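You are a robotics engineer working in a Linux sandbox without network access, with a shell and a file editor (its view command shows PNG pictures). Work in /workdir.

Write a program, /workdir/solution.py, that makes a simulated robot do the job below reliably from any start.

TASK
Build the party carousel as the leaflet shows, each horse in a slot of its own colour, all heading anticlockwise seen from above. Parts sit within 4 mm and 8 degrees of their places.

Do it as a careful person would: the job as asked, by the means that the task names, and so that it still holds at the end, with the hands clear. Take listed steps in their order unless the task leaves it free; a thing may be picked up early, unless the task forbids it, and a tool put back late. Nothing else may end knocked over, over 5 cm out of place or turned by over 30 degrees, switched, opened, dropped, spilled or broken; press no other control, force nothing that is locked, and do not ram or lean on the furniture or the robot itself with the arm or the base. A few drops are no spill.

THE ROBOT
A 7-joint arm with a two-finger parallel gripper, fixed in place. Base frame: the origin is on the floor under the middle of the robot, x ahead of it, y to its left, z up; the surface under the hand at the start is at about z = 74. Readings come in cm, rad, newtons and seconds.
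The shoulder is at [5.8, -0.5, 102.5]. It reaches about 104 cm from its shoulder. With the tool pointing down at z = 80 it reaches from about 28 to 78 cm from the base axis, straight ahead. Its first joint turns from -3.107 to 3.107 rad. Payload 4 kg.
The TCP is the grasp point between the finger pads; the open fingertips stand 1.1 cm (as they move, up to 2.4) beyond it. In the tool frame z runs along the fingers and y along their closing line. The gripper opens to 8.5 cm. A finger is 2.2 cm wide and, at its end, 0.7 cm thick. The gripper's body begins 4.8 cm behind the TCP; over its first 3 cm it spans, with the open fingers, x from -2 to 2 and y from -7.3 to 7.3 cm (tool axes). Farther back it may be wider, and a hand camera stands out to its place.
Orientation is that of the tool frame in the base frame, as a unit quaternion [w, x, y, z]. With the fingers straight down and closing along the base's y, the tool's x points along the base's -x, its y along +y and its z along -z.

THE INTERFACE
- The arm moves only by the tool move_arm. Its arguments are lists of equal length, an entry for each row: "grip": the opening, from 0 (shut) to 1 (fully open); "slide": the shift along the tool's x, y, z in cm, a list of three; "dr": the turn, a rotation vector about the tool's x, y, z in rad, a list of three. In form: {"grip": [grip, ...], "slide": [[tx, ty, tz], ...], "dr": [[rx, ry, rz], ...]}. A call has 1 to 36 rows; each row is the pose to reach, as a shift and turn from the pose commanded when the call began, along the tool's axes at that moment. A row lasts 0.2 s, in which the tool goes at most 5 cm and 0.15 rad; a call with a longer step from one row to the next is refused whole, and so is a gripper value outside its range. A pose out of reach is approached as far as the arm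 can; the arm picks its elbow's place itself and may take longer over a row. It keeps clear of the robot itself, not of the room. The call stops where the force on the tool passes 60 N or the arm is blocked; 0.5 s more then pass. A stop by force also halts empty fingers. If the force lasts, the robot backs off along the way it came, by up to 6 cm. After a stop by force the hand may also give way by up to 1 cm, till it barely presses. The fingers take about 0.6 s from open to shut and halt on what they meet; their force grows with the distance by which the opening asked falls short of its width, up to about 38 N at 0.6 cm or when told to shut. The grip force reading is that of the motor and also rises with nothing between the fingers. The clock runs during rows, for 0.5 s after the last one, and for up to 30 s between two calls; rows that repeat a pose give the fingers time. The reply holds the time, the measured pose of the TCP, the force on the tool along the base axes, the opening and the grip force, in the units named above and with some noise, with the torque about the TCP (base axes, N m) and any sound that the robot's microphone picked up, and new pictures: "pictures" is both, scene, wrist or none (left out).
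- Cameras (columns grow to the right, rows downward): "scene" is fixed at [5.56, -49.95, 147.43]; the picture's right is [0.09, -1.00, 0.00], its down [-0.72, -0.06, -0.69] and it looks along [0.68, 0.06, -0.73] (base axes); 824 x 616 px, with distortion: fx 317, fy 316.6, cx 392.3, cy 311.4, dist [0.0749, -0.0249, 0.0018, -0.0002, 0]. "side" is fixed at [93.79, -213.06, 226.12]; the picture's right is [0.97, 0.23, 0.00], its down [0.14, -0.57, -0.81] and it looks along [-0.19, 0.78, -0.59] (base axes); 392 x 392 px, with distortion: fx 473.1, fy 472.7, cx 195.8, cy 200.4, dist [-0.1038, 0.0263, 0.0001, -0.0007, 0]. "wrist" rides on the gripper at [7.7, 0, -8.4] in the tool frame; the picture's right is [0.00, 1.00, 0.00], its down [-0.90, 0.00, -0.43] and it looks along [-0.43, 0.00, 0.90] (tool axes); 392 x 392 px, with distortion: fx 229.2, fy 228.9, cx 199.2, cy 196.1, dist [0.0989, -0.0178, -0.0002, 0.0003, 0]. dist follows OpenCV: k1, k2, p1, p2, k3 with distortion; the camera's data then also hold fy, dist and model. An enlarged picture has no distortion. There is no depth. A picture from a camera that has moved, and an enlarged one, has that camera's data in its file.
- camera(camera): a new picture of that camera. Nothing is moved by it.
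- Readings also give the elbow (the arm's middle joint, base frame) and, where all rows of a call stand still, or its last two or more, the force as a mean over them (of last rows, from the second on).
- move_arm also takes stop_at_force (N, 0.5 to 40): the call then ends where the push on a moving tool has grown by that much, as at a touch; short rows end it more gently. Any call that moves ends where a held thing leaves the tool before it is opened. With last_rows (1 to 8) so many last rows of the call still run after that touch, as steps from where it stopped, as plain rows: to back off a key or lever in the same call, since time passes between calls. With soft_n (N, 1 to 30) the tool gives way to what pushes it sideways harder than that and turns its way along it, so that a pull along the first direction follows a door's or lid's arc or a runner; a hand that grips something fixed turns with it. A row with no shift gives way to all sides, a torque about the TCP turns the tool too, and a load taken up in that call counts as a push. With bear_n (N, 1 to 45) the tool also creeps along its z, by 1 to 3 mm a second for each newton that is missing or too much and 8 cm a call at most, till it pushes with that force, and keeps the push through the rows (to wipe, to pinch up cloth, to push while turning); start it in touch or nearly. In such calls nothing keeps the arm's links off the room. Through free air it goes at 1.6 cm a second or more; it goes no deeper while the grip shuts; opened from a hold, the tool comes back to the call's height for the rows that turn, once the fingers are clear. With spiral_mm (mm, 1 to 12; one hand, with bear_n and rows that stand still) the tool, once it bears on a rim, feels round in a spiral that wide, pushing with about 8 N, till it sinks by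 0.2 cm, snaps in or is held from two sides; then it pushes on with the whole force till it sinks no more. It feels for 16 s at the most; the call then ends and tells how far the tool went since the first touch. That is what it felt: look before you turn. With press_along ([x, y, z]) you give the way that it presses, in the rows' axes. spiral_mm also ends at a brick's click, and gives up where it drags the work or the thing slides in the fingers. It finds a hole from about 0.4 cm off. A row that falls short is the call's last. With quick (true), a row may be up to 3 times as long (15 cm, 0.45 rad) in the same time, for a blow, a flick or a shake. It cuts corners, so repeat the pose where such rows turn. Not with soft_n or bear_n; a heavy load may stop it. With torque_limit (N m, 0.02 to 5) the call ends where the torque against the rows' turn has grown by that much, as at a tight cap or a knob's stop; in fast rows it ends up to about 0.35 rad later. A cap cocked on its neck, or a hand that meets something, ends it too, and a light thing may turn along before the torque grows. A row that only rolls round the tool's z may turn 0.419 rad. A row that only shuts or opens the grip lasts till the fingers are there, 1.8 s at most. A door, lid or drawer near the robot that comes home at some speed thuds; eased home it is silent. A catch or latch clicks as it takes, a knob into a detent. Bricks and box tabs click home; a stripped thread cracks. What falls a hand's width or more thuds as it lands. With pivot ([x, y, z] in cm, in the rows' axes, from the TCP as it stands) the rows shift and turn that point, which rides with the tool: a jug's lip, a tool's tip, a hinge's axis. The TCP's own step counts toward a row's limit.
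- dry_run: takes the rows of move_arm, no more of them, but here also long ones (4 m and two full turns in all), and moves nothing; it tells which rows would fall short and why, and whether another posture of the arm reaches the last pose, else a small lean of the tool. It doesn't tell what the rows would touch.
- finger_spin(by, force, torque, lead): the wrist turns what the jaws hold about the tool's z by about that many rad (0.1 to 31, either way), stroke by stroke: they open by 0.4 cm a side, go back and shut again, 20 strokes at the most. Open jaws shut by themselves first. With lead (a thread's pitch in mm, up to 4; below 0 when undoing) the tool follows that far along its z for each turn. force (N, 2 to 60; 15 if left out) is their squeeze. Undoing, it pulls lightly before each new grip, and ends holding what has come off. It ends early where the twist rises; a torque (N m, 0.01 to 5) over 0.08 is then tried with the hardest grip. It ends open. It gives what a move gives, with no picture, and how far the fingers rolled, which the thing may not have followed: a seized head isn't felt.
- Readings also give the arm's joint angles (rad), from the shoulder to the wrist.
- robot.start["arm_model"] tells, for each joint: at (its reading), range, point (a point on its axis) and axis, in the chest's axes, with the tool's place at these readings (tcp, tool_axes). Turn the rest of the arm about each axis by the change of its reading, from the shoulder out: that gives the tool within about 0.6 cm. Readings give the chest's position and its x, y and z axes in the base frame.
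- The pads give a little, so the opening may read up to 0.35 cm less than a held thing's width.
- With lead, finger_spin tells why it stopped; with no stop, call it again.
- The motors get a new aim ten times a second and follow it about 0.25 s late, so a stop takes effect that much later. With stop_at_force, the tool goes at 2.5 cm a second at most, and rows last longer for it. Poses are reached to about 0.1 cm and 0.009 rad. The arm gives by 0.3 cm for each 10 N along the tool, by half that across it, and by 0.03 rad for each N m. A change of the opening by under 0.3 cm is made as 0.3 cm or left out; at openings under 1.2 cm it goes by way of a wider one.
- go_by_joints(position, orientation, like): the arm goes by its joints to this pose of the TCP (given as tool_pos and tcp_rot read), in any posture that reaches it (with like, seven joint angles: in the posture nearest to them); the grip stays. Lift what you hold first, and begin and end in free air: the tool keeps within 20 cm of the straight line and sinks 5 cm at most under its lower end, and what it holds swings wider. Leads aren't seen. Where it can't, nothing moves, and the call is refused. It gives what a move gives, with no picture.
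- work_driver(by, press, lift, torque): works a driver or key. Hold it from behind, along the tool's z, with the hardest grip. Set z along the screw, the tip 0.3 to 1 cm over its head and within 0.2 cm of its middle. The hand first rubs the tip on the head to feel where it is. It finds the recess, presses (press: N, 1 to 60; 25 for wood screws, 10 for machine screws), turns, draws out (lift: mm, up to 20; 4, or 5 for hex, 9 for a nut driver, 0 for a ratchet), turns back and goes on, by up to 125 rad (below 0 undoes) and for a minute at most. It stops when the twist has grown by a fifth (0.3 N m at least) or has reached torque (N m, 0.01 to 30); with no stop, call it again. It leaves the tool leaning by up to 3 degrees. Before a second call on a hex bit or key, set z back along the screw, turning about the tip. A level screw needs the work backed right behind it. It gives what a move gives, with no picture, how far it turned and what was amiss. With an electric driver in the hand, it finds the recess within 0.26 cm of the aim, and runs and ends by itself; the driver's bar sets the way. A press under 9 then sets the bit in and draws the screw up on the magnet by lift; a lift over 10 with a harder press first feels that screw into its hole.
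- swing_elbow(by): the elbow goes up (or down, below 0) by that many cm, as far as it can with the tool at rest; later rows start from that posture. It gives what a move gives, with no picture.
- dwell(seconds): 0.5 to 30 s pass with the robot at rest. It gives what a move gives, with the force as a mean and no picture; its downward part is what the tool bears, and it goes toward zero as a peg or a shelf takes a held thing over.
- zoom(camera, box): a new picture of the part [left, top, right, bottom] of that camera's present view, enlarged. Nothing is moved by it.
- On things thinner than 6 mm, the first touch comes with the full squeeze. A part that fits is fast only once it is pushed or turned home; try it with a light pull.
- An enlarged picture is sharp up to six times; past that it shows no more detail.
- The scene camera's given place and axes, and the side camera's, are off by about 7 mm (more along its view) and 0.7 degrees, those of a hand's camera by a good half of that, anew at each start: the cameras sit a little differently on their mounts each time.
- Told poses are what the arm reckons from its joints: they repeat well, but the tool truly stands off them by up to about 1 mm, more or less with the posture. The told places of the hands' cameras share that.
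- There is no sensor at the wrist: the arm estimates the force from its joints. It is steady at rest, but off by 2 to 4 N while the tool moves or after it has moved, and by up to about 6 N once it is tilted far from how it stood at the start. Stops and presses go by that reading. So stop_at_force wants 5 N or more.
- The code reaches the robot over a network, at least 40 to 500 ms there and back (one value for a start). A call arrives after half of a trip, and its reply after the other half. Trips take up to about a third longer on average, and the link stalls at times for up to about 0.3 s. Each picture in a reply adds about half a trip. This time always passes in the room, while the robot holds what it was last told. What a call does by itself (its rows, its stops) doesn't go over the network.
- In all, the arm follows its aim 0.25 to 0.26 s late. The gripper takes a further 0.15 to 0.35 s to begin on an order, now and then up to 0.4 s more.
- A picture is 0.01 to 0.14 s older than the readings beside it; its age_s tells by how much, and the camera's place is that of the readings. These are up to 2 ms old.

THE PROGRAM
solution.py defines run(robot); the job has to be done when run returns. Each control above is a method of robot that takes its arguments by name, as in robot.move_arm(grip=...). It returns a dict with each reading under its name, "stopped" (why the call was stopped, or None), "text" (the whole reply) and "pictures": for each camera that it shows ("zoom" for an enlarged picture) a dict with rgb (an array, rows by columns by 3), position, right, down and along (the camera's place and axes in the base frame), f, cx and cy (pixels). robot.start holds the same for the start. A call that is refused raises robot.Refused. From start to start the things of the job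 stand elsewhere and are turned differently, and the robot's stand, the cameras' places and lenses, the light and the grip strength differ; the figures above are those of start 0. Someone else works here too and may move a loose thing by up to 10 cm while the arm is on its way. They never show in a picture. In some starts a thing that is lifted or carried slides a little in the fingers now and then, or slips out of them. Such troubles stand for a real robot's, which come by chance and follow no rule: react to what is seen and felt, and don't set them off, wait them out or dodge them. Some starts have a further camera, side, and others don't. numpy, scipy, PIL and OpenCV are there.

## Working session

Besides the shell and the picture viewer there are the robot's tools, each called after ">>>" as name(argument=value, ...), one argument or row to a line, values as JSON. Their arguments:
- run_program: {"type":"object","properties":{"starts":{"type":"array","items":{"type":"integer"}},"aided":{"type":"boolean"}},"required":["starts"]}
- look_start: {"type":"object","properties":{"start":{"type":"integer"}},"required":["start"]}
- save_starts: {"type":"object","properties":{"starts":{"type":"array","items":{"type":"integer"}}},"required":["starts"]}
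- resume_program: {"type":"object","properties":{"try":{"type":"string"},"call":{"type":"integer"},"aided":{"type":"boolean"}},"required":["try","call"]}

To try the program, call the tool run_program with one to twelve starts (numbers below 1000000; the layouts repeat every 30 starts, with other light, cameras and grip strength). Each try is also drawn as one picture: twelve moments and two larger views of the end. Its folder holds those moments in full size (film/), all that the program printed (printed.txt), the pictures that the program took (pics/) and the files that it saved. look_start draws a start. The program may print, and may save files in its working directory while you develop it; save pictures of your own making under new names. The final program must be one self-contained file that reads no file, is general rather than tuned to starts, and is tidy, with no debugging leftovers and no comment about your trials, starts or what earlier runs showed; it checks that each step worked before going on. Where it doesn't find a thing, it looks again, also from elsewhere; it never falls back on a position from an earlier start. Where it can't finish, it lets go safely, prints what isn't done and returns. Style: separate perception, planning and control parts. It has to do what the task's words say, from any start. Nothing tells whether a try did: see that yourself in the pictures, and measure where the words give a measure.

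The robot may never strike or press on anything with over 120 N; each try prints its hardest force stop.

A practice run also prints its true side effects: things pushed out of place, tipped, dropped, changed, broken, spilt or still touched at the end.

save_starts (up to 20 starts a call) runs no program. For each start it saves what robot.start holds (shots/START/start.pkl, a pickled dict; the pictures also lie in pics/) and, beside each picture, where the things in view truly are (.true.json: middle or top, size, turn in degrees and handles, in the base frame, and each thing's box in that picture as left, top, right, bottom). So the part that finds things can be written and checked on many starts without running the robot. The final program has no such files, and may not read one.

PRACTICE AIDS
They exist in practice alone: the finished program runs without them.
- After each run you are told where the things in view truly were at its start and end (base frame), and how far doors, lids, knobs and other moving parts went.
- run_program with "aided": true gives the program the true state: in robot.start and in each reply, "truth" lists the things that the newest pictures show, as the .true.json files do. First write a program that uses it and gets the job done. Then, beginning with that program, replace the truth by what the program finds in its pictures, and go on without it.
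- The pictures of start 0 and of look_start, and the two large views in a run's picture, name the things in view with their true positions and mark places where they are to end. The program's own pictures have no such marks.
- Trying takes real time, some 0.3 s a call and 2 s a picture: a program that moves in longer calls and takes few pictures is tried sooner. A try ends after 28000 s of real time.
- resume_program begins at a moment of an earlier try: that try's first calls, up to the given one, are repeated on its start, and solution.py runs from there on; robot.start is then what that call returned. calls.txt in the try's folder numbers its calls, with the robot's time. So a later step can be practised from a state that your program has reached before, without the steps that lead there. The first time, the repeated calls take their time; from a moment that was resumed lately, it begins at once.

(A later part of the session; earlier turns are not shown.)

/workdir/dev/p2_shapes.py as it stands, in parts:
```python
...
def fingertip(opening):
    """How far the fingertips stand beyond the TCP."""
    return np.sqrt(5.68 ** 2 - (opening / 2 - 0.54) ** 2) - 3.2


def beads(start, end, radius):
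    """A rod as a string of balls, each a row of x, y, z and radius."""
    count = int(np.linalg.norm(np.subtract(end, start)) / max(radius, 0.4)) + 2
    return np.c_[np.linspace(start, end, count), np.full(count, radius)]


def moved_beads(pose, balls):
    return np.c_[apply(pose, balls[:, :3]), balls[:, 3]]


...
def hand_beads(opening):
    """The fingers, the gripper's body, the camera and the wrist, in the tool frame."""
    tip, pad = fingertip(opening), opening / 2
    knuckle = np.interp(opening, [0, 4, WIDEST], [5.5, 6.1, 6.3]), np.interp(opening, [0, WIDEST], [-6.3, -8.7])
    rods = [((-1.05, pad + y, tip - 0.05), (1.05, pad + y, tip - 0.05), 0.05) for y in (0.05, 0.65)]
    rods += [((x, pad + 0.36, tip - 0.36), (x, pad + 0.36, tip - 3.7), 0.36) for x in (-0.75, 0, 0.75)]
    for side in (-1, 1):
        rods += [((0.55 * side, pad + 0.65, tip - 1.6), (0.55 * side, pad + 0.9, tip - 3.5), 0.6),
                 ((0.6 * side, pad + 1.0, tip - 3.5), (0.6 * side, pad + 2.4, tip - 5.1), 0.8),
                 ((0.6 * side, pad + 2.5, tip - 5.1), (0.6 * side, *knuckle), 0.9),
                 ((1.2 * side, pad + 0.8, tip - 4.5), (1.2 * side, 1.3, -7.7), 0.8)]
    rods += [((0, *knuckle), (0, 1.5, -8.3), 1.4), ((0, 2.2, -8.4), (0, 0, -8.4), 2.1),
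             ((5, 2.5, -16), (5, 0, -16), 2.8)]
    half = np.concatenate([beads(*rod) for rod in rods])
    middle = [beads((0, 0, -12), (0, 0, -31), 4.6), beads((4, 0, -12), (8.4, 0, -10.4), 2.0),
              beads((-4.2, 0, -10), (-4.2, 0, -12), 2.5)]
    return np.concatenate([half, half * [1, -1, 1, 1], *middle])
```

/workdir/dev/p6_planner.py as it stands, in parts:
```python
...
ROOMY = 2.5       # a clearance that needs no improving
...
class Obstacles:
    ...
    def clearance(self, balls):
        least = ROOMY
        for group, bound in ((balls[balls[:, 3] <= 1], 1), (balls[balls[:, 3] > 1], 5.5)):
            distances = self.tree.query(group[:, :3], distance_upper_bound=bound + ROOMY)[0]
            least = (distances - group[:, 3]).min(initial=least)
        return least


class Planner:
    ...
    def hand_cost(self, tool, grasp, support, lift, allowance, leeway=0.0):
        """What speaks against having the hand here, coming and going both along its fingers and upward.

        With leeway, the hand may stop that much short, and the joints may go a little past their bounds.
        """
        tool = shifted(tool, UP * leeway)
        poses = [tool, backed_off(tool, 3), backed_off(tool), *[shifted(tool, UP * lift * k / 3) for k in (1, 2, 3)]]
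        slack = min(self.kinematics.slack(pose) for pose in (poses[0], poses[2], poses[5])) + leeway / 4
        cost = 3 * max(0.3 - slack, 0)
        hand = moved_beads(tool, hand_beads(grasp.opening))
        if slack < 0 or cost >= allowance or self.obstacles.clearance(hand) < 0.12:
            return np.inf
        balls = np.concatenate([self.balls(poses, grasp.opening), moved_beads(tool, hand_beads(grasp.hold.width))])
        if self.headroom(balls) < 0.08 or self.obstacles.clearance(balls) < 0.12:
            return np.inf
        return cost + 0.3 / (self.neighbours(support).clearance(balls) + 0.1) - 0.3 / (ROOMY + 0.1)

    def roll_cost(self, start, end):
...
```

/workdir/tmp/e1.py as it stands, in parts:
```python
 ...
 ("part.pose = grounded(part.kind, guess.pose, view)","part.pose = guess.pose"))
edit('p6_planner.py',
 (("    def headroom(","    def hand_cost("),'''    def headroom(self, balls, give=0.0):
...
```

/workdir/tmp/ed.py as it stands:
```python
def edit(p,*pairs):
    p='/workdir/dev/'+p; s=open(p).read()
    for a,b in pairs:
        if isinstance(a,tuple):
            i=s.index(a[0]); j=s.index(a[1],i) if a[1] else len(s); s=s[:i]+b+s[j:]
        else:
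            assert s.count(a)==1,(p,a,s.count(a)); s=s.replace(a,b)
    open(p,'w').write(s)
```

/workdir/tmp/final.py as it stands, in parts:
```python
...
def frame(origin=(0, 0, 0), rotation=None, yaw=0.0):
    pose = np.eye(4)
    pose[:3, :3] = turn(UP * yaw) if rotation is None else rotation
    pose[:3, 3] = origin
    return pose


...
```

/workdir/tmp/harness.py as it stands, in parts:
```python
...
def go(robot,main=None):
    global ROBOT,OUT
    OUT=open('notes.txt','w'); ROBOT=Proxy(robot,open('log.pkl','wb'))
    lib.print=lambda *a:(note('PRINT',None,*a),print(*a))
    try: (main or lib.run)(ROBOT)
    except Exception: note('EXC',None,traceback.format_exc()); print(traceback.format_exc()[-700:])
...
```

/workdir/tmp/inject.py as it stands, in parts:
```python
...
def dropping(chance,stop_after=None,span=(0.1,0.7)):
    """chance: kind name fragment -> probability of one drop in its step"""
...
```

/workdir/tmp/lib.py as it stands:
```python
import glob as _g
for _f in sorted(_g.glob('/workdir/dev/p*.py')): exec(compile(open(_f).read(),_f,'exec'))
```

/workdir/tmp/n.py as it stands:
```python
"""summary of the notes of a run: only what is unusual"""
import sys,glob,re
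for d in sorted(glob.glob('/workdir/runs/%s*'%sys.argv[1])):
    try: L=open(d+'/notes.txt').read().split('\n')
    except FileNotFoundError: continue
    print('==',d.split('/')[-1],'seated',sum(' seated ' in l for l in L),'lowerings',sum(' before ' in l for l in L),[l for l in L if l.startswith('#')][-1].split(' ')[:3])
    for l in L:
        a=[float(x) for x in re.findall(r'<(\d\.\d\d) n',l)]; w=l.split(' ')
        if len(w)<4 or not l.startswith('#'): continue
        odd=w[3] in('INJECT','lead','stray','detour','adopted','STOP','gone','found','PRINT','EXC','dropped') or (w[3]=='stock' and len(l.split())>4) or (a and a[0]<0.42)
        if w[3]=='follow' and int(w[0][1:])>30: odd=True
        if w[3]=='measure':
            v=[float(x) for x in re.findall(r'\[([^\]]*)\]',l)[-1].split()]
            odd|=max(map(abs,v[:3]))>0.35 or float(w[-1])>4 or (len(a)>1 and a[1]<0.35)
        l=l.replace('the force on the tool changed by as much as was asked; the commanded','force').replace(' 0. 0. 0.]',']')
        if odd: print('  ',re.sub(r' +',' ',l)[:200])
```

```bash
cd /workdir; python3 tmp/n.py 024 | cut -c1-190 | head -190
```

```text
== 024_start120 seated 13 lowerings 14 ['#757', 't1924', 'c716']
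   #27 t82 c15 INJECT 9 19
   #27 t82 c15 dropped column [ 47.03 -26.83 82.97][-0. -0.4 87.2] 0.00
   #27 t82 c15 PRINT Setback: the column slipped out of the fingers.
   #37 t100 c30 lead column 0.80 [ 56.65 -32.22 75.84][70.2 60.4 37.1]
   #47 t133 c45 stray column 0.86 [ 56.68 -32.21 75.8 ][70.2 60.3 37.1]
   #47 t133 c45 found column [ 56.68 -32.21 75.79][69.9 60. 37.2]
   #55 t169 c48 PRINT Setback: no clear way for the column.
   #260 t516 c61 INJECT 17 25
   #260 t516 c61 dropped jar [ 39.52 -20.44 92.64][ 0.2 0.1 -44.5] 0.00
   #260 t516 c61 PRINT Setback: the jar slipped out of the fingers.
   #270 t531 c65 lead jar 0.70 [ 43.08 -13.23 75.71][-69.4 69.1 68.9]
   #280 t554 c70 stray jar 0.65 [ 43.05 -13.21 75.7 ][-70.7 67.9 64.5]
   #280 t554 c70 found jar [58.02 10.05 74. ][0. 0. 0.] [ 64.56 -18.29 74. ][0. 0. 0.] [66.58 9.62 74. ][0. 0. 0.] [ 43.05 -13.21 75.7 ][-69.9 67.2 64.9]
   #356 t690 c76 INJECT 4 20
   #356 t690 c76 dropped jar [ 64.63 -18.22 92.42][-0. 0.2 -0.2] 0.00
   #356 t690 c76 PRINT Setback: the jar slipped out of the fingers.
   #366 t705 c80 lead jar 0.78 [ 64.39 -21.05 75.6 ][ 70.8 69.9 -74.8]
   #376 t726 c84 stray jar 0.81 [ 64.4 -21.04 75.61][ 70.7 70.5 -75. ]
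   #376 t726 c84 found jar [ 48.46 -29.56 86.32][ 0. 0. -45.3] [ 39.41 -29.52 86.32][ 0. 0. -45.1] [ 39.45 -20.47 86.32][ 0. 0. 29.9] [ 64.4 -21.04 75.7 ][ 70.5 70.3 -75.1]
   #413 t811 c91 gone flag <0.00 n29 [-0. 0. -0. 0. 0. 0.]> 0.93
   #422 t836 c92 INJECT 12 21
   #422 t836 c92 dropped post [ 44.06 -24.93 101.14][-0.2 0. 90.4] 0.00
   #422 t836 c92 PRINT Setback: the post slipped out of the fingers.
   #432 t852 c96 lead post 0.81 [ 43.96 -25.02 87.67][-0. 0.5 90.2]
   #442 t872 c100 stray post 0.80 [ 43.98 -24.99 87.71][ 0.1 -0.2 90.2]
   #442 t872 c100 found post [ 43.98 -24.99 87.71][ 0.1 -0.2 90.2]
   #501 t1008 c116 lead flag 0.55 [ 49.94 -23.59 87.19][ 26.4 97.1 -76.7]
   #511 t1031 c123 stray flag 0.55 [ 49.94 -23.58 87.18][ 64.3 -101.5 118. ]
   #511 t1031 c123 found flag [ 49.94 -23.58 87.18][ 64.3 -101.5 118. ]
   #511 t1031 c123 adopted post
   #536 t1080 c153 PRINT Setback: no flag can be taken.
   #546 t1124 c163 lead flag 0.46 [ 49.88 -23.62 87.13][ 62.8 -102.8 121.3]
   #556 t1150 c171 stray flag 0.48 [ 49.92 -23.6 87.27][ 62.2 -106.6 120.1]
   #556 t1150 c171 found flag [ 49.92 -23.6 87.27][ 62.2 -106.6 120.1]
   #556 t1150 c200 PRINT Setback: no flag can be taken.
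   #566 t1197 c211 lead flag 0.52 [ 49.9 -23.66 87.16][ 66.1 -98.8 118. ]
   #576 t1224 c221 stray flag 0.45 [ 49.94 -23.57 87.25][ 63. -104.7 119.2]
   #576 t1224 c221 found flag [ 49.94 -23.57 87.25][ 63. -104.7 119.2]
   #576 t1224 c251 PRINT Setback: no flag can be taken.
   #586 t1270 c262 lead flag 0.50 [ 49.89 -23.62 87.1 ][ 57.4 -107.7 126. ]
   #596 t1298 c270 stray flag 0.47 [ 49.87 -23.62 87.17][ 61.4 -106.8 122. ]
   #596 t1298 c270 found flag [ 49.87 -23.62 87.17][ 61.4 -106.8 122. ]
   #596 t1298 c300 PRINT Setback: no flag can be taken.
   #606 t1344 c309 lead flag 0.49 [ 49.86 -23.61 87.16][ 64.6 -101.8 119.3]
   #616 t1370 c319 stray flag 0.46 [ 49.88 -23.58 87.2 ][ 62.5 -105.4 120.5]
   #616 t1370 c319 found flag [ 49.88 -23.58 87.2 ][ 62.5 -105.4 120.5]
   #616 t1370 c347 PRINT Setback: no flag can be taken.
   #626 t1416 c357 lead flag 0.46 [ 49.9 -23.66 87.19][ 72. -90.8 111.8]
   #636 t1443 c366 stray flag 0.42 [ 49.95 -23.57 87.22][ 64.6 -101.9 117.5]
   #636 t1443 c366 found flag [ 49.95 -23.57 87.22][ 64.6 -101.9 117.5]
   #636 t1443 c397 PRINT Setback: no flag can be taken.
   #646 t1490 c408 lead flag 0.44 [ 49.89 -23.62 87.1 ][ 61.8 -103.5 122.1]
   #656 t1516 c418 stray flag 0.50 [ 49.91 -23.61 87.23][ 61.7 -106.8 120.9]
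   #656 t1516 c418 found flag [ 49.91 -23.61 87.23][ 61.7 -106.8 120.9]
   #656 t1516 c449 PRINT Setback: no flag can be taken.
   #666 t1563 c461 lead flag 0.48 [ 49.9 -23.61 87.17][ 68.2 -96.9 115.7]
   #676 t1592 c471 stray flag 0.42 [ 49.91 -23.6 87.24][ 63.7 -104.1 118.8]
   #676 t1592 c471 found flag [ 49.91 -23.6 87.24][ 63.7 -104.1 118.8]
   #676 t1592 c503 PRINT Setback: no flag can be taken.
   #686 t1638 c515 lead flag 0.47 [ 49.89 -23.64 87.06][ 56.1 -108.9 127.2]
   #696 t1666 c524 stray flag 0.47 [ 49.92 -23.62 87.22][ 59.4 -109. 122.5]
   #696 t1666 c524 found flag [ 49.92 -23.62 87.22][ 59.4 -109. 122.5]
   #696 t1666 c555 PRINT Setback: no flag can be taken.
   #706 t1712 c566 lead flag 0.44 [ 49.9 -23.62 87.17][ 67.7 -97.2 115.9]
   #716 t1740 c576 stray flag 0.39 [ 49.94 -23.6 87.29][ 65.1 -102.8 117.3]
   #716 t1740 c576 found flag [ 49.94 -23.6 87.29][ 65.1 -102.8 117.3]
   #716 t1740 c611 PRINT Setback: no flag can be taken.
   #726 t1786 c623 lead flag 0.48 [ 49.89 -23.61 87.12][ 64.1 -102. 119.6]
   #736 t1815 c633 stray flag 0.43 [ 49.92 -23.6 87.18][ 64.5 -101.2 118.3]
   #736 t1815 c633 found flag [ 49.92 -23.6 87.18][ 64.5 -101.2 118.3]
   #736 t1815 c664 PRINT Setback: no flag can be taken.
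   #746 t1861 c676 lead flag 0.47 [ 49.9 -23.63 87.13][ 62.1 -102.7 121.5]
   #756 t1889 c686 stray flag 0.47 [ 49.94 -23.61 87.23][ 61.2 -106.5 120.9]
   #756 t1889 c686 found flag [ 49.94 -23.61 87.23][ 61.2 -106.5 120.9]
   #756 t1889 c716 PRINT Setback: no flag can be taken.
   #756 t1889 c716 PRINT Giving up: too many setbacks in one step.
   #757 t1924 c716 PRINT Not done: flag on the canopy.
== 024_start121 seated 15 lowerings 15 ['#397', 't677', 'c48']
   #257 t435 c27 INJECT 7 27
   #257 t435 c27 dropped jar [59.79 39.9 92.45][-0.1 -0.4 -2.8] 0.00
   #257 t435 c27 PRINT Setback: the jar slipped out of the fingers.
   #267 t452 c31 lead jar 0.82 [65.61 49.14 74. ][0. 0. 0.]
   #277 t473 c35 stray jar 0.77 [65.59 49.14 74. ][0. 0. 0.]
   #277 t473 c35 found jar [68.59 55.25 74. ][0. 0. 0.] [49.24 14.71 86.25][ 0. 0. -31.2] [39.99 5.86 86.25][ 0. 0. -46.5] [65.59 49.14 74. ][0. 0. 0.]
   #335 t581 c44 measure post <0.47 n357 [ 0.05 -0.09 -0.06 0.24 0.16 -0. ]> <0.61 n317 [ 0.04 -0.03 0.01 0. 0. -0.19]> [ 0.1 -0.19 -0.56] 2.13
   #344 t597 c44 STOP stopped in row 16: force po [-0.9 -1.9 2.2]
   #368 t632 c46 STOP stopped in row 13: force po [-2.2 0.8 1.7]
   #397 t677 c48 PRINT The carousel is built.
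== 024_start122 seated 12 lowerings 12 ['#715', 't1372', 'c164']
   #27 t75 c14 INJECT 3 17
   #27 t75 c14 dropped column [56.67 7.5 83.01][ 0. 0. 53.5] 0.00
   #27 t75 c14 PRINT Setback: the column slipped out of the fingers.
   #37 t92 c30 lead column 0.79 [62.75 6.71 75.99][-33.7 85.5 32. ]
   #47 t125 c45 stray column 0.59 [62.77 6.7 75.91][45.7 98.9 99.4]
   #47 t125 c45 found column [62.77 6.7 75.8 ][45.5 98.6 99.6]
   #83 t201 c49 measure pink horse <0.88 n396 [-0.01 0.08 -0.21 0.09 -0.09 0.2 ]> <0.79 n405 [ 0.06 -0.25 0.01 0. 0. 0.04]> [ 0.02 0.09 -0.57] 0.24
   #92 t213 c49 STOP stopped in row 12: force po [ 0.6 -0.5 0.8]
   #107 t237 c50 measure blue horse <0.84 n390 [-0.05 0.04 -0.03 -0.26 -0.27 0.31]> <0.74 n367 [-0.03 0.05 -0.02 0. 0. 0. ]> [ 0. -0.01 -0.72] 0.49
   #116 t249 c50 STOP stopped in row 13: force po [-0.4 0.2 0.6]
   #229 t430 c56 INJECT 10 23
   #229 t430 c56 dropped deck [44.34 -2.51 95.35][ 0.2 -0.3 0.7] 0.00
   #229 t430 c56 PRINT Setback: the deck slipped out of the fingers.
   #239 t447 c65 lead deck 0.66 [43.55 -7.41 75.61][9. 0. 3.5]
   #249 t473 c75 stray deck 0.53 [43.53 -7.41 75.59][ 6.8 7. -86.1]
   #249 t473 c75 found deck [43.53 -7.41 75.59][ 6.8 7. -86.1]
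   #274 t526 c77 inspect jar <0.00 n157 [-0. 0. 0. 0. 0. 0.]>
   #275 t526 c77 PRINT Setback: the jar was not where it had been.
   #275 t526 c77 found jar [42.16 57.82 74. ][0. 0. 0.] [61.44 46.17 74. ][0. 0. 0.] [64.31 33.85 74. ][0. 0. 0.] [49.86 57.24 74. ][0. 0. 0.]
   #286 t547 c78 measure jar <0.75 n366 [ 0.03 0.02 0.04 0. -0.65 0. ]> <0.71 n433 [-0.01 -0.14 0.01 0. 0. 0.15]> [ 0.08 0.03 -0.55] 0.65
   #349 t650 c83 INJECT 17 31
   #349 t650 c83 dropped jar [48.44 14.05 95.39][0. 0.1 0.4] 0.00
   #349 t650 c83 PRINT Setback: the jar slipped out of the fingers.
   #359 t668 c88 lead jar 0.74 [56.99 20.47 75.77][100.8 42.2 -96.9]
   #369 t690 c92 stray jar 0.72 [56.97 20.41 75.75][ 98.4 48.4 -101.9]
   #369 t690 c92 found jar [39.45 14.49 86.28][ 0. 0. -29.3] [48.61 5.55 86.28][ 0. 0. -29.5] [48.5 14.6 86.28][ 0. 0. -29.3] [56.97 20.41 75.69][ 98.4 48.4 -101.9]
   #374 t704 c93 last jar <0.40 n143 [-0.02 0.01 0. 0. 0. -0.63]>
   #381 t720 c96 measure jar <0.41 n178 [-0.04 -0. 0.01 0.36 -0.17 0. ]> <0.68 n169 [ 0.05 -0.17 0.02 0. 0. -0.91]> [-0.04 0.02 0. ] 0.40
   #407 t766 c97 INJECT 10 25
   #407 t766 c97 dropped post [ 47.08 1.09 104.44][-17. -1.7 74.2] 0.00
   #407 t766 c97 PRINT Setback: the post slipped out of the fingers.
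   #417 t783 c98 jar jar <0.36 n351 [-0.18 0.13 -0. 0. 0. 0. ]>
   #417 t783 c101 lead post 0.23 [ 26.86 -21.52 75.75][-76.5 63.5 77.3]
   #427 t804 c103 stray post 0.02 [44.07 10.09 87.72][ 0. -0. -179.6]
   #437 t822 c103 jar jar <0.38 n272 [-0.28 0.12 -0. 0. 0. 0. ]>
   #437 t822 c106 lead post 0.11 [ 27.22 -16.2 75.78][ 82.2 59.5 -82.8]
   #447 t844 c108 stray post 0.03 [44.04 10.1 87.72][ -0.2 0. -179.6]
   #457 t862 c111 lead post 0.27 [ 26.48 -21.71 75.7 ][-66.9 69. 69.1]
   #467 t884 c113 stray post 0.03 [44.08 10.09 87.73][ 0.2 -0.1 -179.6]
   #477 t902 c115 lead post 0.19 [ 26.99 -48.36 76.08][-75.1 69.3 70. ]
   #487 t921 c118 lead post 0.14 [26.53 32.16 75.78][ 69.7 69.8 -69.8]
   #497 t939 c120 lead post 0.11 [ 27.87 -16.65 76.04][-95.7 53.5 89.3]
   #507 t956 c122 lead post 0.18 [ 66.91 -52.06 75.8 ][ 99.8 43. -99.8]
   #517 t974 c124 lead post 0.10 [ 27.52 -11.43 75.87][ 89. 55.7 -87. ]
   #527 t993 c126 lead post 0.26 [25.36 -8.07 75.81][-60.2 75.4 59.4]
   #537 t1014 c128 stray post 0.04 [44.05 10.1 87.72][ -0.2 0.1 -179.6]
   #547 t1034 c130 lead post 0.06 [26.88 -3.7 75.8 ][ 83.5 59. -83.6]
   #547 t1034 c130 found post
   #605 t1153 c135 jar jar <0.35 n430 [-0.15 0.11 -0. 0. 0. 0. ]>
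   #605 t1153 c138 lead post 0.15 [ 26.92 -33.96 75.92][-73.2 68.6 71. ]
   #615 t1175 c140 stray post 0.03 [44.05 10.1 87.72][ -0.2 0.1 -179.6]
   #625 t1194 c143 lead post 0.08 [ 26.4 -16.27 75.91][-72. 69.4 69.8]
   #635 t1212 c146 lead post 0.18 [ 26.5 -10.19 75.8 ][ 69.9 69.3 -69.6]
   #645 t1231 c148 lead post 0.08 [ 27.53 -10.16 75.93][ 90.3 56. -86.7]
   #655 t1250 c151 lead post 0.08 [ 99.96 -44.78 75.8 ][-87.7 55.2 87.7]
   #665 t1268 c153 lead post 0.13 [ 27.38 -15.02 75.94][ 88.2 57.4 -85.4]
   #675 t1286 c155 lead post 0.08 [26.83 -3.2 75.84][ 84. 59.2 -83.2]
   #685 t1304 c158 lead post 0.15 [26.3 2.86 75.8 ][ 75.2 64.9 -75.2]
   #695 t1324 c160 lead post 0.22 [ 62.98 -52.08 75.8 ][ 33.7 85.3 -33.7]
   #704 t1344 c162 stray post 0.18 [ 27.69 -49.98 74. ][0. 0. 0.]
   #714 t1365 c164 lead post 0.03 [44.08 10.08 87.71][ -0.2 -0. -179.6]
   #714 t1365 c164 found post
   #714 t1365 c164 PRINT Giving up: no post is to be found.
   #715 t1372 c164 PRINT Not done: post on the column, canopy on the post, flag on the canopy.
== 024_start123 seated 15 lowerings 15 ['#445', 't920', 'c71']
   #227 t458 c26 STOP stopped in row 13: the held thing left the tool; the commanded pose is now the measured on [-0.9 -0.1 -2. ]
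   #227 t458 c26 dropped jar [54.88 8.99 92.43][ 0.1 0.3 -10.3] 0.00
   #227 t458 c26 PRINT Setback: the jar slipped out of the fingers.
   #237 t476 c30 lead jar 0.79 [56.09 13.38 74. ][0. 0. 0.]
   #247 t501 c34 stray jar 0.83 [56.09 13.37 74. ][0. 0. 0.]
   #247 t501 c34 found jar [65.81 12.3 74. ][0. 0. 0.] [58.92 -6.75 74. ][0. 0. 0.] [ 37.05 -11.24 86.31][ 0. 0. -44.8] [56.09 13.37 74. ][0. 0. 0.]
   #281 t570 c37 INJECT 8 25
   #281 t570 c37 dropped jar [ 54.62 -11. 95.52][ 0.2 -0.2 -6.3] 0.00
   #281 t570 c37 PRINT Setback: the jar slipped out of the fingers.
   #291 t588 c41 lead jar 0.77 [63.09 -8.72 75.65][ 20.3 87.9 -16.4]
   #301 t612 c45 stray jar 0.76 [63.1 -8.71 75.6 ][ 18.4 87.7 -19.7]
   #301 t612 c45 found jar [65.81 12.3 74. ][0. 0. 0.] [ 36.96 -11.28 86.3 ][ 0. 0. -44.4] [ 46.05 -20.29 86.3 ][ 0. 0. -0.2] [63.1 -8.71 75.7 ][ 18.6 88.7 -19.6]
   #348 t712 c50 inspect post <0.01 n192 [ 0.27 -0.03 -0. 0. 0. 0. ]>
   #349 t712 c51 PRINT Setback: the post was not where it had been.
   #349 t712 c51 found post [ 74.36 -38.69 74. ][0. 0. 0.]
   #363 t744 c53 measure post <0.72 n317 [-0.01 0.03 0.05 0.34 -0.09 -0. ]> <0.56 n309 [-0.02 0.01 0.01 0. 0. -0.01]> [-0.02 0.06 -0.4 ] 0.35
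   #368 t755 c53 STOP stopped in row 17: force po [-0.9 -3.2 -1.3]
   #382 t783 c54 INJECT 11 24
   #382 t783 c54 dropped canopy [49.37 -6.67 99.04][ 0.2 -0.1 -21. ] 0.00
   #382 t783 c54 PRINT Setback: the canopy slipped out of the fingers.
   #392 t801 c62 lead canopy 0.85 [49.28 0.19 74. ][ 0. 0. 27.6]
   #402 t830 c67 stray canopy 0.89 [49.29 0.22 74. ][ 0. 0. 27.6]
   #402 t830 c67 found canopy [49.29 0.22 74. ][ 0. 0. 27.6]
   #445 t920 c71 PRINT The carousel is built.
== 024_start124 seated 15 lowerings 15 ['#423', 't762', 'c55']
   #236 t421 c26 PRINT Setback: the fingers did not close properly on the jar.
   #246 t439 c30 lead jar 0.74 [20.29 61.31 74. ][0. 0. 0.]
   #256 t460 c33 stray jar 0.77 [20.33 61.3 74.08][-0.4 -0.2 0. ]
   #256 t460 c33 found jar [33.12 61.09 74. ][0. 0. 0.] [42.38 27.65 86.3 ][ 0. 0. -45.8] [26.36 64.94 74. ][0. 0. 0.] [20.32 61.31 74. ][-0. -0. 0.]
   #360 t644 c41 INJECT 6 24
   #360 t644 c41 dropped canopy [40.83 49.32 99.04][ 0.1 -0.1 19.2] 0.00
   #360 t644 c41 PRINT Setback: the canopy slipped out of the fingers.
   #370 t660 c46 lead canopy 0.90 [37.88 47.54 74.01][ 0. 0. 18.1]
   #380 t682 c52 stray canopy 0.88 [37.89 47.53 74.01][ 0. 0. 18.2]
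   #380 t682 c52 found canopy [37.89 47.53 74. ][ 0. 0. 18.2]
```

View /workdir/runs/024_start120/film.png

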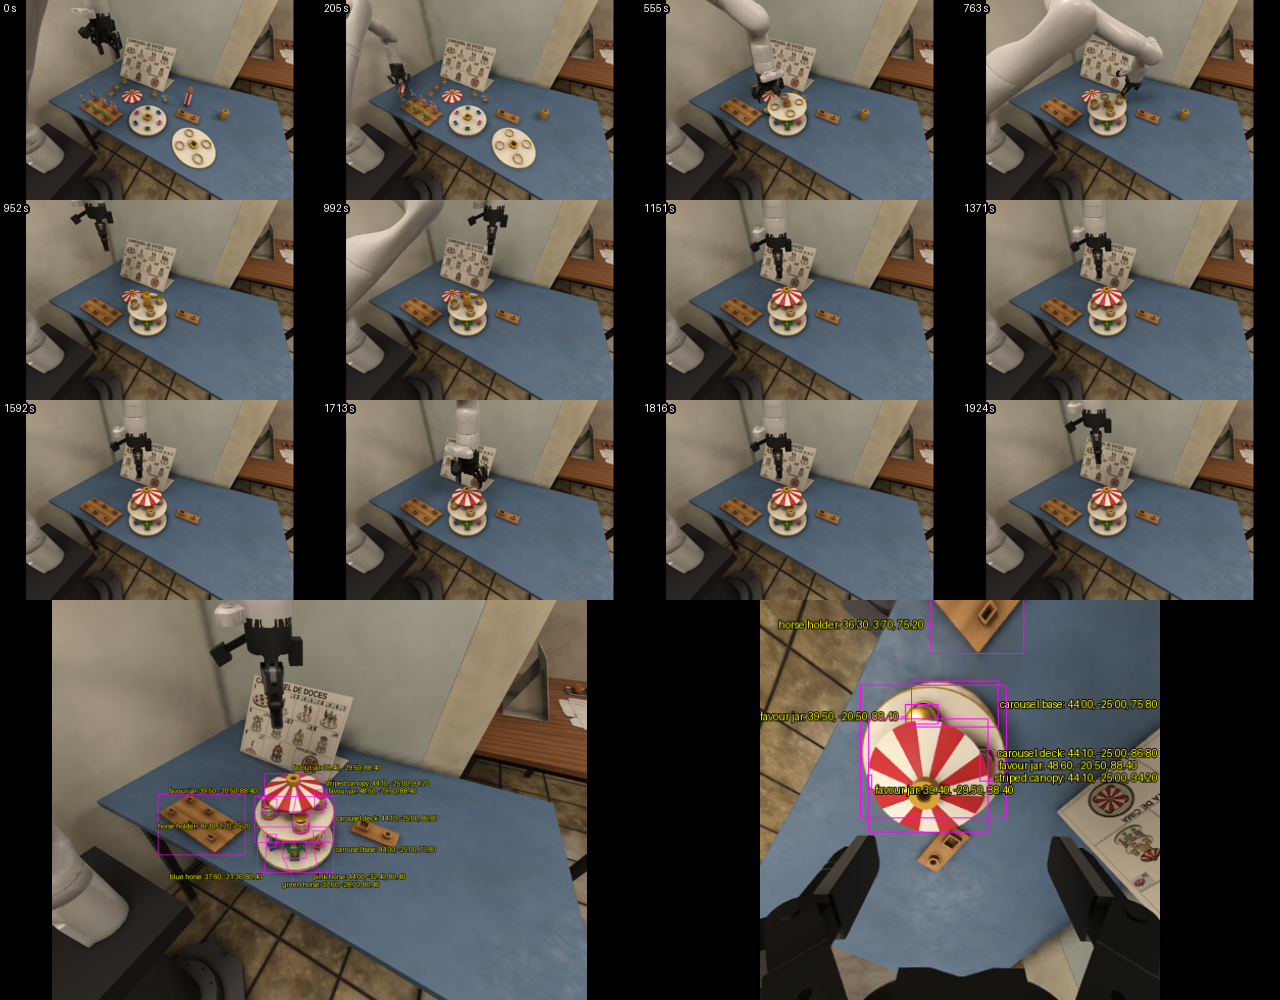

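```bash
cd /workdir; awk '{n=substr($1,2)+0; if(n>=376&&n<=422) print}' runs/024_start120/notes.txt | cut -c1-220; cat tmp/rl.py; python3 tmp/rl.py 024_start120 374 414 5 320
```

```text
#376 t726 c84 stray jar 0.81 [ 64.4  -21.04  75.61][ 70.7  70.5 -75. ]
#376 t726 c84 found jar [ 48.46 -29.56  86.32][  0.    0.  -45.3] [ 39.41 -29.52  86.32][  0.    0.  -45.1] [ 39.45 -20.47  86.32][ 0.   0.  29.9] [ 64.4  -21.04  75.7 ][ 70.5  70.3 -75.1]
#380 t742 c85 inspect jar <0.81 n156 [0.02 0.01 0.   0.   0.   0.21]>
#384 t752 c86 inspect jar <0.77 n107 [-0.07 -0.13  0.    0.    0.   -0.41]>
#387 t762 c87 inspect jar <0.82 n153 [0.1  0.12 0.   0.   0.   0.52]>
#390 t772 c88 inspect jar <0.72 n107 [-0.07 -0.07  0.    0.    0.   -0.37]>
#393 t774 c89 last jar <0.71 n114 [ 0.01 -0.03  0.    0.    0.   -0.22]>
#395 t780 c89 grip jar 3.29 [ 64.4  -21.14  75.7 ][ 70.7  70.2 -75.3] [ 63.37 -24.68  77.51][-100.2   94.1   11.3]
#400 t791 c89 measure jar <0.70 n421 [-0.02 -0.13  0.08 -0.32  0.62  0.  ]> <0.64 n407 [ 0.05 -0.01 -0.01  0.    0.   -0.01]> [-0.05 -0.15 -0.14] 0.70
#403 t794 c90 measure jar <0.70 n417 [-0.01 -0.03 -0.    0.17  0.07  0.  ]> <0.63 n412 [-0.04 -0.01 -0.    0.    0.   -0.05]> [-0.04 -0.02  0.04] 0.18
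#405 t797 c90 before jar [ 48.51 -20.54  86.31][  -0.    -0.  -120.3] [ 48.49 -20.54  87.31][  -0.    -0.2 -120.3]
#406 t800 c90 after jar [ 48.51 -20.54  86.31][  -0.    -0.  -120.3] [ 48.54 -20.55  86.21][  -0.2   -0.4 -120.3]
#410 t804 c90 seated jar <0.86 n350 [-0.07 -0.04  0.   -0.1   0.04  0.  ]> <0.55 n221 [-0.04 -0.01 -0.    0.    0.    0.07]> [ 0.04 -0.01  0.  ][ 0.  -0.1 -0.1]
#412 t811 c90 inspect post <0.61 n204 [ 0.21 -0.18 -0.    0.    0.    0.  ]>
#413 t811 c91 gone flag <0.00 n29 [-0.  0. -0.  0.  0.  0.]> 0.93
#415 t814 c91 last post <0.47 n208 [-0.02  0.01 -0.    0.    0.    0.  ]>
#417 t820 c91 grip post 3.60 [ 66.98 -61.47  74.  ][0. 0. 0.] [ 66.72 -61.21  78.77][151.2 -62.6  40.5]
#420 t829 c92 hole post <0.97 n183 [ 0.    0.   -0.01 -0.06 -0.03  0.32]> -23.70 0.56
#422 t836 c92 INJECT  12 21
#422 t836 c92 dropped post [ 44.06 -24.93 101.14][-0.2  0.  90.4] 0.00
#422 t836 c92 PRINT  Setback: the post slipped out of the fingers.
"""reads a run's log"""
from geo import *
def readlog(run):
    d=glob.glob('/workdir/runs/%s*'%run)[0]; f=open(d+'/log.pkl','rb'); L=[]
    while True:
        try: L.append(pickle.load(f))
        except EOFError: return L
if __name__=='__main__':
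    L=readlog(sys.argv[1]); a,b=int(sys.argv[2]),int(sys.argv[3]); ims=[];lab=[]
    for i in range(a,min(b+1,len(L))):
        for c,p in (L[i][2].get('pictures') or {}).items():
            if len(sys.argv)>6 and c not in sys.argv[6]: continue
            ims.append(np.ascontiguousarray(p['rgb'][...,::-1])); lab.append('%d %s'%(i,c))
    mont(ims,int(sys.argv[4]),int(sys.argv[5]),labels=lab); print(len(ims))
20
```

View /workdir/tmp/a.png

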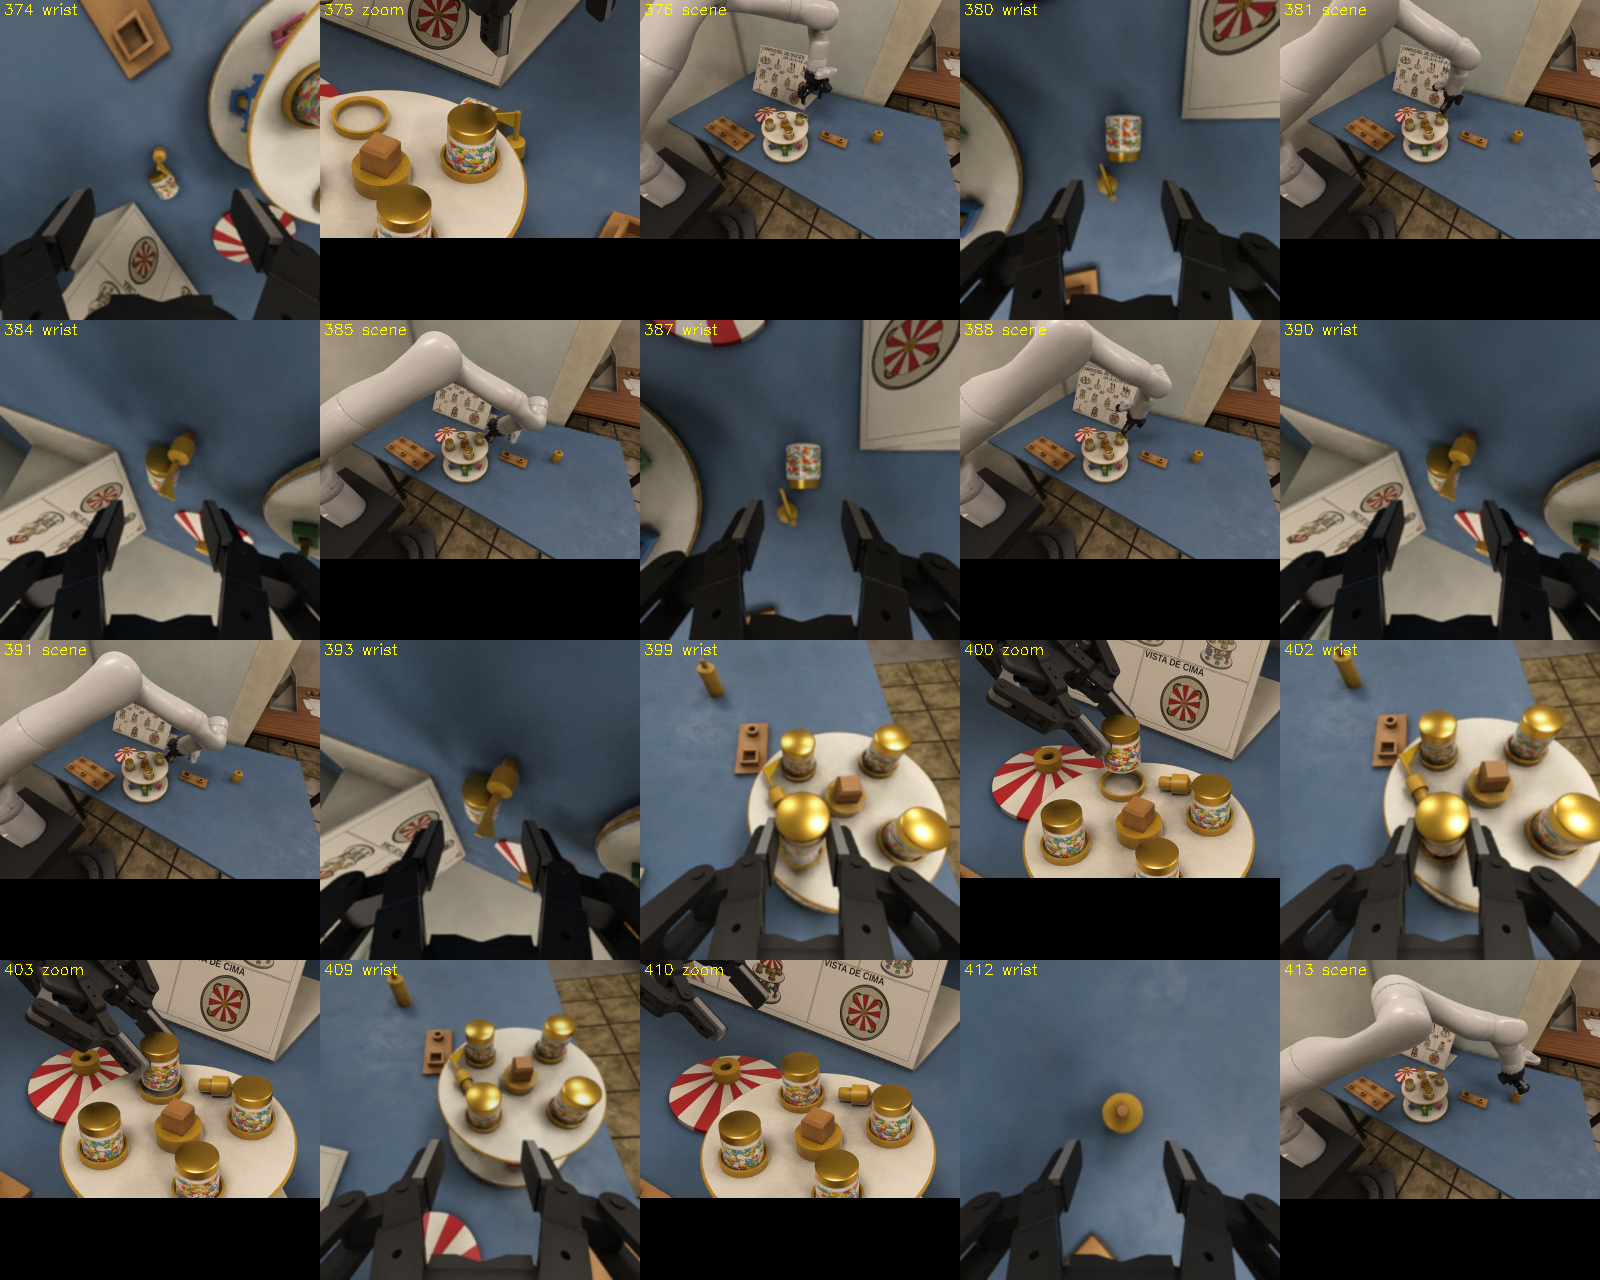

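```bash
cd /workdir; cat > tmp/e9.py <<'EOF'
import sys; sys.path.insert(0,'/workdir/tmp')
from ed import edit
edit('p2_shapes.py',('''    return np.concatenate([half, half * [1, -1, 1, 1], *middle])''','''    return np.concatenate([half, half * [1, -1, 1, 1], *middle])


@functools.cache
def throat_beads(opening):
    """The space between the fingers, in the tool frame."""
    return np.concatenate([beads((0, -opening / 2, z), (0, opening / 2, z), 0.9)
                           for z in np.arange(fingertip(opening) - 0.9, -5, -1)])'''))
edit('p6_planner.py',('''        return cost + 0.3 / (self.neighbours(support).clearance(balls) + 0.1) - 0.3 / (ROOMY + 0.1)
''','''        neighbours = self.neighbours(support)
        cost += 4 * (neighbours.clearance(moved_beads(tool, throat_beads(grasp.opening))) < 0)
        return cost + 0.3 / (neighbours.clearance(balls) + 0.1) - 0.3 / (ROOMY + 0.1)
'''))
EOF
python3 tmp/e9.py; cat tmp/d1.py tmp/replay.py tmp/p1.py; ls runs/024_start120; awk '{n=substr($1,2)+0; if(n>=47&&n<=80) print}' runs/024_start120/notes.txt | cut -c1-220
```

```text
from replay import *
from collections import Counter
np.set_printoptions(precision=2,suppress=True,linewidth=200)
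def state(run,name):
    L=readlog(run); d=glob.glob('/workdir/runs/%s*'%run)[0]; S=pickle.load(open(glob.glob(d+'/state_%s*'%name)[0],'rb')); B=restore(L,S)
    for t,h in zip(B.tabletop.things,S['handled']): t.handled=h
    return L,S,B
if __name__=='__main__':
    L,S,B=state(*sys.argv[1:3]); W=B.tabletop; part=W.things[-1]; kind=part.kind; P=B.planner(part); print(kind.name,part.middle)
    D=P.dump(part); C=Counter(); best={}
    for g in pinches(kind,part.pose):
        tool=part.pose@g.tool; key=(g.hold.width,tuple(g.hold.middle))
        balls=np.concatenate([moved_beads(tool,hand_beads(o)) for o in (g.opening,g.hold.width)])
        cl=P.obstacles.clearance(balls)
        r='hand' if P.hand_cost(tool,g,None,4,9)==np.inf else 'own' if own_cost(kind,g)==np.inf else 'ok' if D and P.choose_place(g,tool,D[0]) else 'place'
        C[key,r]+=1
        if cl>best.get(key,(-9,))[0]: best[key]=(cl,tool,balls)
    print(dict(C))
    for k,(cl,tool,balls) in best.items():
        print(k,round(cl,2),round(tilt_of(tool),2),{t.kind.name:round(c,2) for t in P.things if (c:=Obstacles([t.skin]).clearance(balls))<0.5})
"""replays a log with the code as it is; dumps the state before each measure"""
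from rl import *
import lib,copy,os
KN={k.name:k for k in STOCK}
class End(BaseException): pass
class Replay:
    class Refused(Exception): pass
    def __init__(s,L): s.L=L; s.start=L[0][2]; s.n=0
    def __getattr__(s,name):
        def call(**kw):
            s.n+=1
            if s.n>=len(s.L) or s.L[s.n][0]!=name: raise End('%d %s'%(s.n,name))
            return s.L[s.n][2]
        return call
def snap(B):
    W=B.tabletop; ix=lambda t:None if t is None or t not in W.things else W.things.index(t)
    return dict(things=[(t.kind.name,t.pose.copy(),ix(t.support)) for t in W.things],edge=W.edge.points[W.edge.vertices],held=ix(B.held),
      grasp=B.grasp and (B.grasp.tool.copy(),tuple(B.grasp.hold),B.grasp.opening),origin=B.origin,aim=B.arm.aim.copy(),grip=B.arm.grip,n=B.arm.robot.n,
      mounts={k:(m.twist.copy(),m.white) for k,m in B.cameras.mounts.items()})
def restore(L,S):
    R=Replay(L); B=Builder(R); R.n=S['n']; W=B.tabletop
    W.things=[Thing(KN[n],p) for n,p,_ in S['things']]
    for t,(_,_,i) in zip(W.things,S['things']): t.support=None if i is None else W.things[i]
    W.edge=ConvexHull(S['edge']); B.held=None if S['held'] is None else W.things[S['held']]
    if S['grasp']: B.grasp=Grasp(S['grasp'][0],Hold(*S['grasp'][1]),S['grasp'][2],0)
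    B.origin=S['origin']; B.arm.aim=S['aim']; B.arm.grip=S['grip']; B.arm.reading=[l[2] for l in L[:R.n+1] if 'tool_pos' in l[2]][-1]
    for k,(t,w) in S['mounts'].items(): B.cameras.mounts[k].twist[:]=t; B.cameras.mounts[k].white=w
    return B
if __name__=='__main__':
  lib.NOTE=lambda *a:0; lib.print=lambda *a:0; m0=Builder.measure; t0=Builder.take
  for run in sys.argv[1:]:
    L=readlog(run); D=[]
    def measure(s,support,slack,*a):
        D.append(dict(snap(s),what='measure',support=None if support is None else s.tabletop.things.index(support),slack=slack)); return m0(s,support,slack,*a)
    Builder.measure=measure
    try: lib.run(Replay(L))
    except (End,Setback) as e: print(run,'ended',e)
    pickle.dump(D,open('/workdir/tmp/states_%s.pkl'%run,'wb')); print(run,len(D),flush=True)
# offline planner test on true layouts
from f2 import *
lib.NOTE=lambda *a:0
def world(s):
    st=pickle.load(open(f'shots/{s}/start.pkl','rb'))
    class R: start=st
    a=Arm(R); C=Cameras(R,a); W=Tabletop()
    for t in sorted(truth(s),key=lambda t:'base' not in t['name']):
        if t['tilt']>5: continue
        k=NAME[t['name']]; P=frame(yaw=np.radians(t['yaw'])); c=np.array(t['centre'])-apply(P,k.mesh.centre); c[2]=75 if 'horse' in k.name else 74
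        W.things.append(Thing(k,shifted(P,c)))
    W.trace_edge([C.first['scene']]); W.seek([C.first['scene']],[LEAFLET],.4)
    return a,C,W
STEPS=[(COLUMN,'base',COLUMN_SEAT)]+[(HORSES[c],'base',sl) for sl,c in zip(SLOTS,SLOT_COLOURS)]+[(DECK,'column',DECK_SEAT)]+[(JAR,'deck',RINGS[i]) for i in (0,2,1,3)]+[(POST,'column',POST_SEAT),(CANOPY,'post',CANOPY_SEAT),(FLAG,'canopy',FLAG_SEAT)]
if __name__=='__main__':
  for s in map(int,sys.argv[1:]):
    a,C,W=world(s); K=a.kinematics; base=W.things[0]; cur=K.within_reach(frame([*base.pose[:2,3],110],upright_tool(K.bearing(base.pose[:3,3])+1))); out=[]; t0=time.time()
    sup={}
    for kind,sn,seat in STEPS:
        sup['base']=base; S=sup[sn]; built=W.borne_by(base); goal=seat_goal(kind,S,seat)
        parts=sorted([t for t in W.of_kind(kind) if t not in built],key=lambda t:np.linalg.norm(t.middle-K.shoulder))
        if not parts:
            th=Thing(kind,S.pose@seat.pose,S); W.things.append(th); sup[kind.name]=th; out.append(kind.name+':absent'); continue
        for th in parts:
            P=Planner(K,W,th); g=P.choose_grasp(th,cur,goal)
            if g: break
        if not g: out.append(kind.name+':NOGRASP'); th.pose=S.pose@seat.pose; th.support=S; sup[kind.name]=th; continue
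        tool=th.pose@g.tool; r1=Planner(K,W).route(cur,backed_off(tool),g.opening,floor=93)
        skin=apply(inverse(g.tool),kind.skin); load=np.c_[skin,np.full(len(skin),.2)][::len(skin)//300+1]
        cur=shifted(tool,UP*(3 if 'horse' in kind.name else 1.5)); x=''
        if kind is POST:
            sh=list(itertools.islice(P.showings(g,cur,C.first['scene']),4)); rr=[P.route(cur,t,g.hold.width,load) is not None for t in sh]; x=' show%s'%[(round(tilt_of(t),1),int(r)) for t,r in zip(sh,rr)]
            if any(rr): cur=sh[rr.index(True)]
        pl=goal.place(P.choose_place(g,cur,goal)[0])
        r2=P.route(cur,shifted(pl,UP*(seat.depth+2.5))@g.tool,g.hold.width,load)
        if not r1 or not r2 or x or tilt_of(tool)>.3: out.append('%s w%.1f t%.1f%s%s%s'%(kind.name[:3],g.hold.width,tilt_of(tool),'' if r1 else ' NOROUTE1','' if r2 else ' NOROUTE2',x.replace('np.float64','')))
        th.pose=pl; th.support=S; sup[kind.name]=th; cur=backed_off(pl@g.tool)
    print(s,'; '.join(out),'%.0fs'%(time.time()-t0),flush=True)
calls.txt
film
film.png
log.pkl
notes.txt
pics
printed.txt
solution.py
state_260_setback.pkl
state_27_setback.pkl
state_356_setback.pkl
state_422_setback.pkl
state_536_setback.pkl
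state_556_setback.pkl
state_55_setback.pkl
state_576_setback.pkl
state_596_setback.pkl
state_616_setback.pkl
state_636_setback.pkl
state_656_setback.pkl
state_676_setback.pkl
state_696_setback.pkl
state_716_setback.pkl
state_736_setback.pkl
state_756_setback.pkl
#47 t133 c45 stray column 0.86 [ 56.68 -32.21  75.8 ][70.2 60.3 37.1]
#47 t133 c45 found column [ 56.68 -32.21  75.79][69.9 60.  37.2]
#49 t157 c46 inspect column <0.73 n232 [-0.02 -0.05  0.   -0.56  0.27  0.12]>
#52 t161 c48 last column <0.79 n219 [ 0.02  0.01  0.   -0.06  0.03 -0.04]>
#54 t166 c48 grip column 3.60 [ 56.67 -32.26  75.79][69.5 60.5 36.7] [ 63.84 -35.33  77.3 ][164.6 -37.2  -3.8]
#55 t169 c48 PRINT  Setback: no clear way for the column.
#59 t178 c48 measure column <0.80 n461 [-0.01 -0.03 -0.04  0.36  0.44 -0.19]> [-0.01 -0.04 -0.1 ] 0.60
#62 t180 c49 measure column <0.78 n449 [-0.   -0.    0.01  0.02 -0.02 -0.09]> [-0.01  0.    0.03] 0.10
#63 t182 c49 before column [37.76 20.76 75.8 ][ 13.2 100.2  80.2] [37.76 20.76 76.1 ][ 13.4 100.5  80.4]
#64 t184 c49 after column [37.76 20.76 75.8 ][ 13.2 100.2  80.2] [37.73 20.76 75.77][ 13.3 100.5  80.3]
#67 t188 c49 inspect column <0.67 n219 [-0.02  0.1   0.   -1.84 -1.84  0.38]>
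#69 t194 c49 inspect column <0.74 n169 [-0.11 -0.01  0.    0.22  0.22 -0.26]>
#72 t197 c50 last column <0.72 n167 [-0.    0.    0.    0.27  0.28 -0.05]>
#74 t202 c50 grip column 3.53 [37.63 20.85 75.8 ][ 11.4 100.   78.9] [44.22 27.44 76.92][151.4  63.  -40.8]
#79 t214 c51 measure column <0.72 n162 [ 0.    0.01 -0.01 -0.09  0.08 -0.51]> <0.52 n100 [ 0.05  0.03  0.    0.    0.   -0.14]> [-0.02  0.02  0.04] 0.52
```

```bash
cd /workdir; export OMP_NUM_THREADS=1; (python3 tmp/p1.py $(seq 0 14) > tmp/o1.txt 2>&1 &) ; python3 tmp/p1.py $(seq 15 29) > tmp/o2.txt 2>&1; sleep 15; cat tmp/o1.txt tmp/o2.txt | sed 's/show\[[^]]*\]//' | cut -c1-200
```

```text
0 pos w3.6 t0.7  3s
1 jar w3.4 t0.5; pos w3.6 t0.0  2s
2 pos w3.6 t0.0  2s
3 pos w3.6 t0.4  2s
4 pos w3.6 t0.5  2s
5 pos w3.6 t0.7  2s
6 col w2.0 t0.4; pos w3.6 t0.0  2s
7 pos w3.6 t0.0  2s
8 pos w3.6 t0.1  2s
9 pos w3.6 t0.0  2s
10 pos w3.6 t0.5  2s
11 col w3.6 t0.5; pos w3.6 t0.5 ; fla w1.8 t0.5 2s
12 pos w3.6 t0.4 ; fla w1.8 t0.8 3s
13 pos w3.6 t0.7  2s
14 pos w3.6 t0.8  2s
15 col w2.0 t0.5; pos w3.6 t0.5  3s
16 col w2.0 t0.5; pos w3.6 t0.5 ; flag:absent 2s
17 column:absent; pos w3.6 t0.0 ; flag:absent 2s
18 pos w3.6 t0.1 ; flag:absent 2s
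19 pos w3.6 t0.0  2s
20 jar w3.4 t0.4; pos w3.6 t0.3  2s
21 pos w3.6 t0.3 ; fla w1.8 t0.4 2s
22 pos w3.6 t0.7  2s
23 pos w3.6 t0.4  2s
24 col w3.6 t0.5; pos w3.6 t0.3  2s
25 pos w3.6 t0.4 ; fla w1.8 t0.5 2s
26 pos w3.6 t0.0  2s
27 pos w3.6 t0.5 ; fla w1.8 t0.5 2s
28 pos w3.6 t0.0  2s
29 pos w3.6 t0.4  2s
```

```bash
cd /workdir; cat > solution.py <<'EOF'
import sys; sys.path.insert(0,'/workdir/tmp')
import harness, inject
def run(robot): harness.go(robot, inject.dropping({'horse':0.35},7))
EOF
```

```text
(no output)
```

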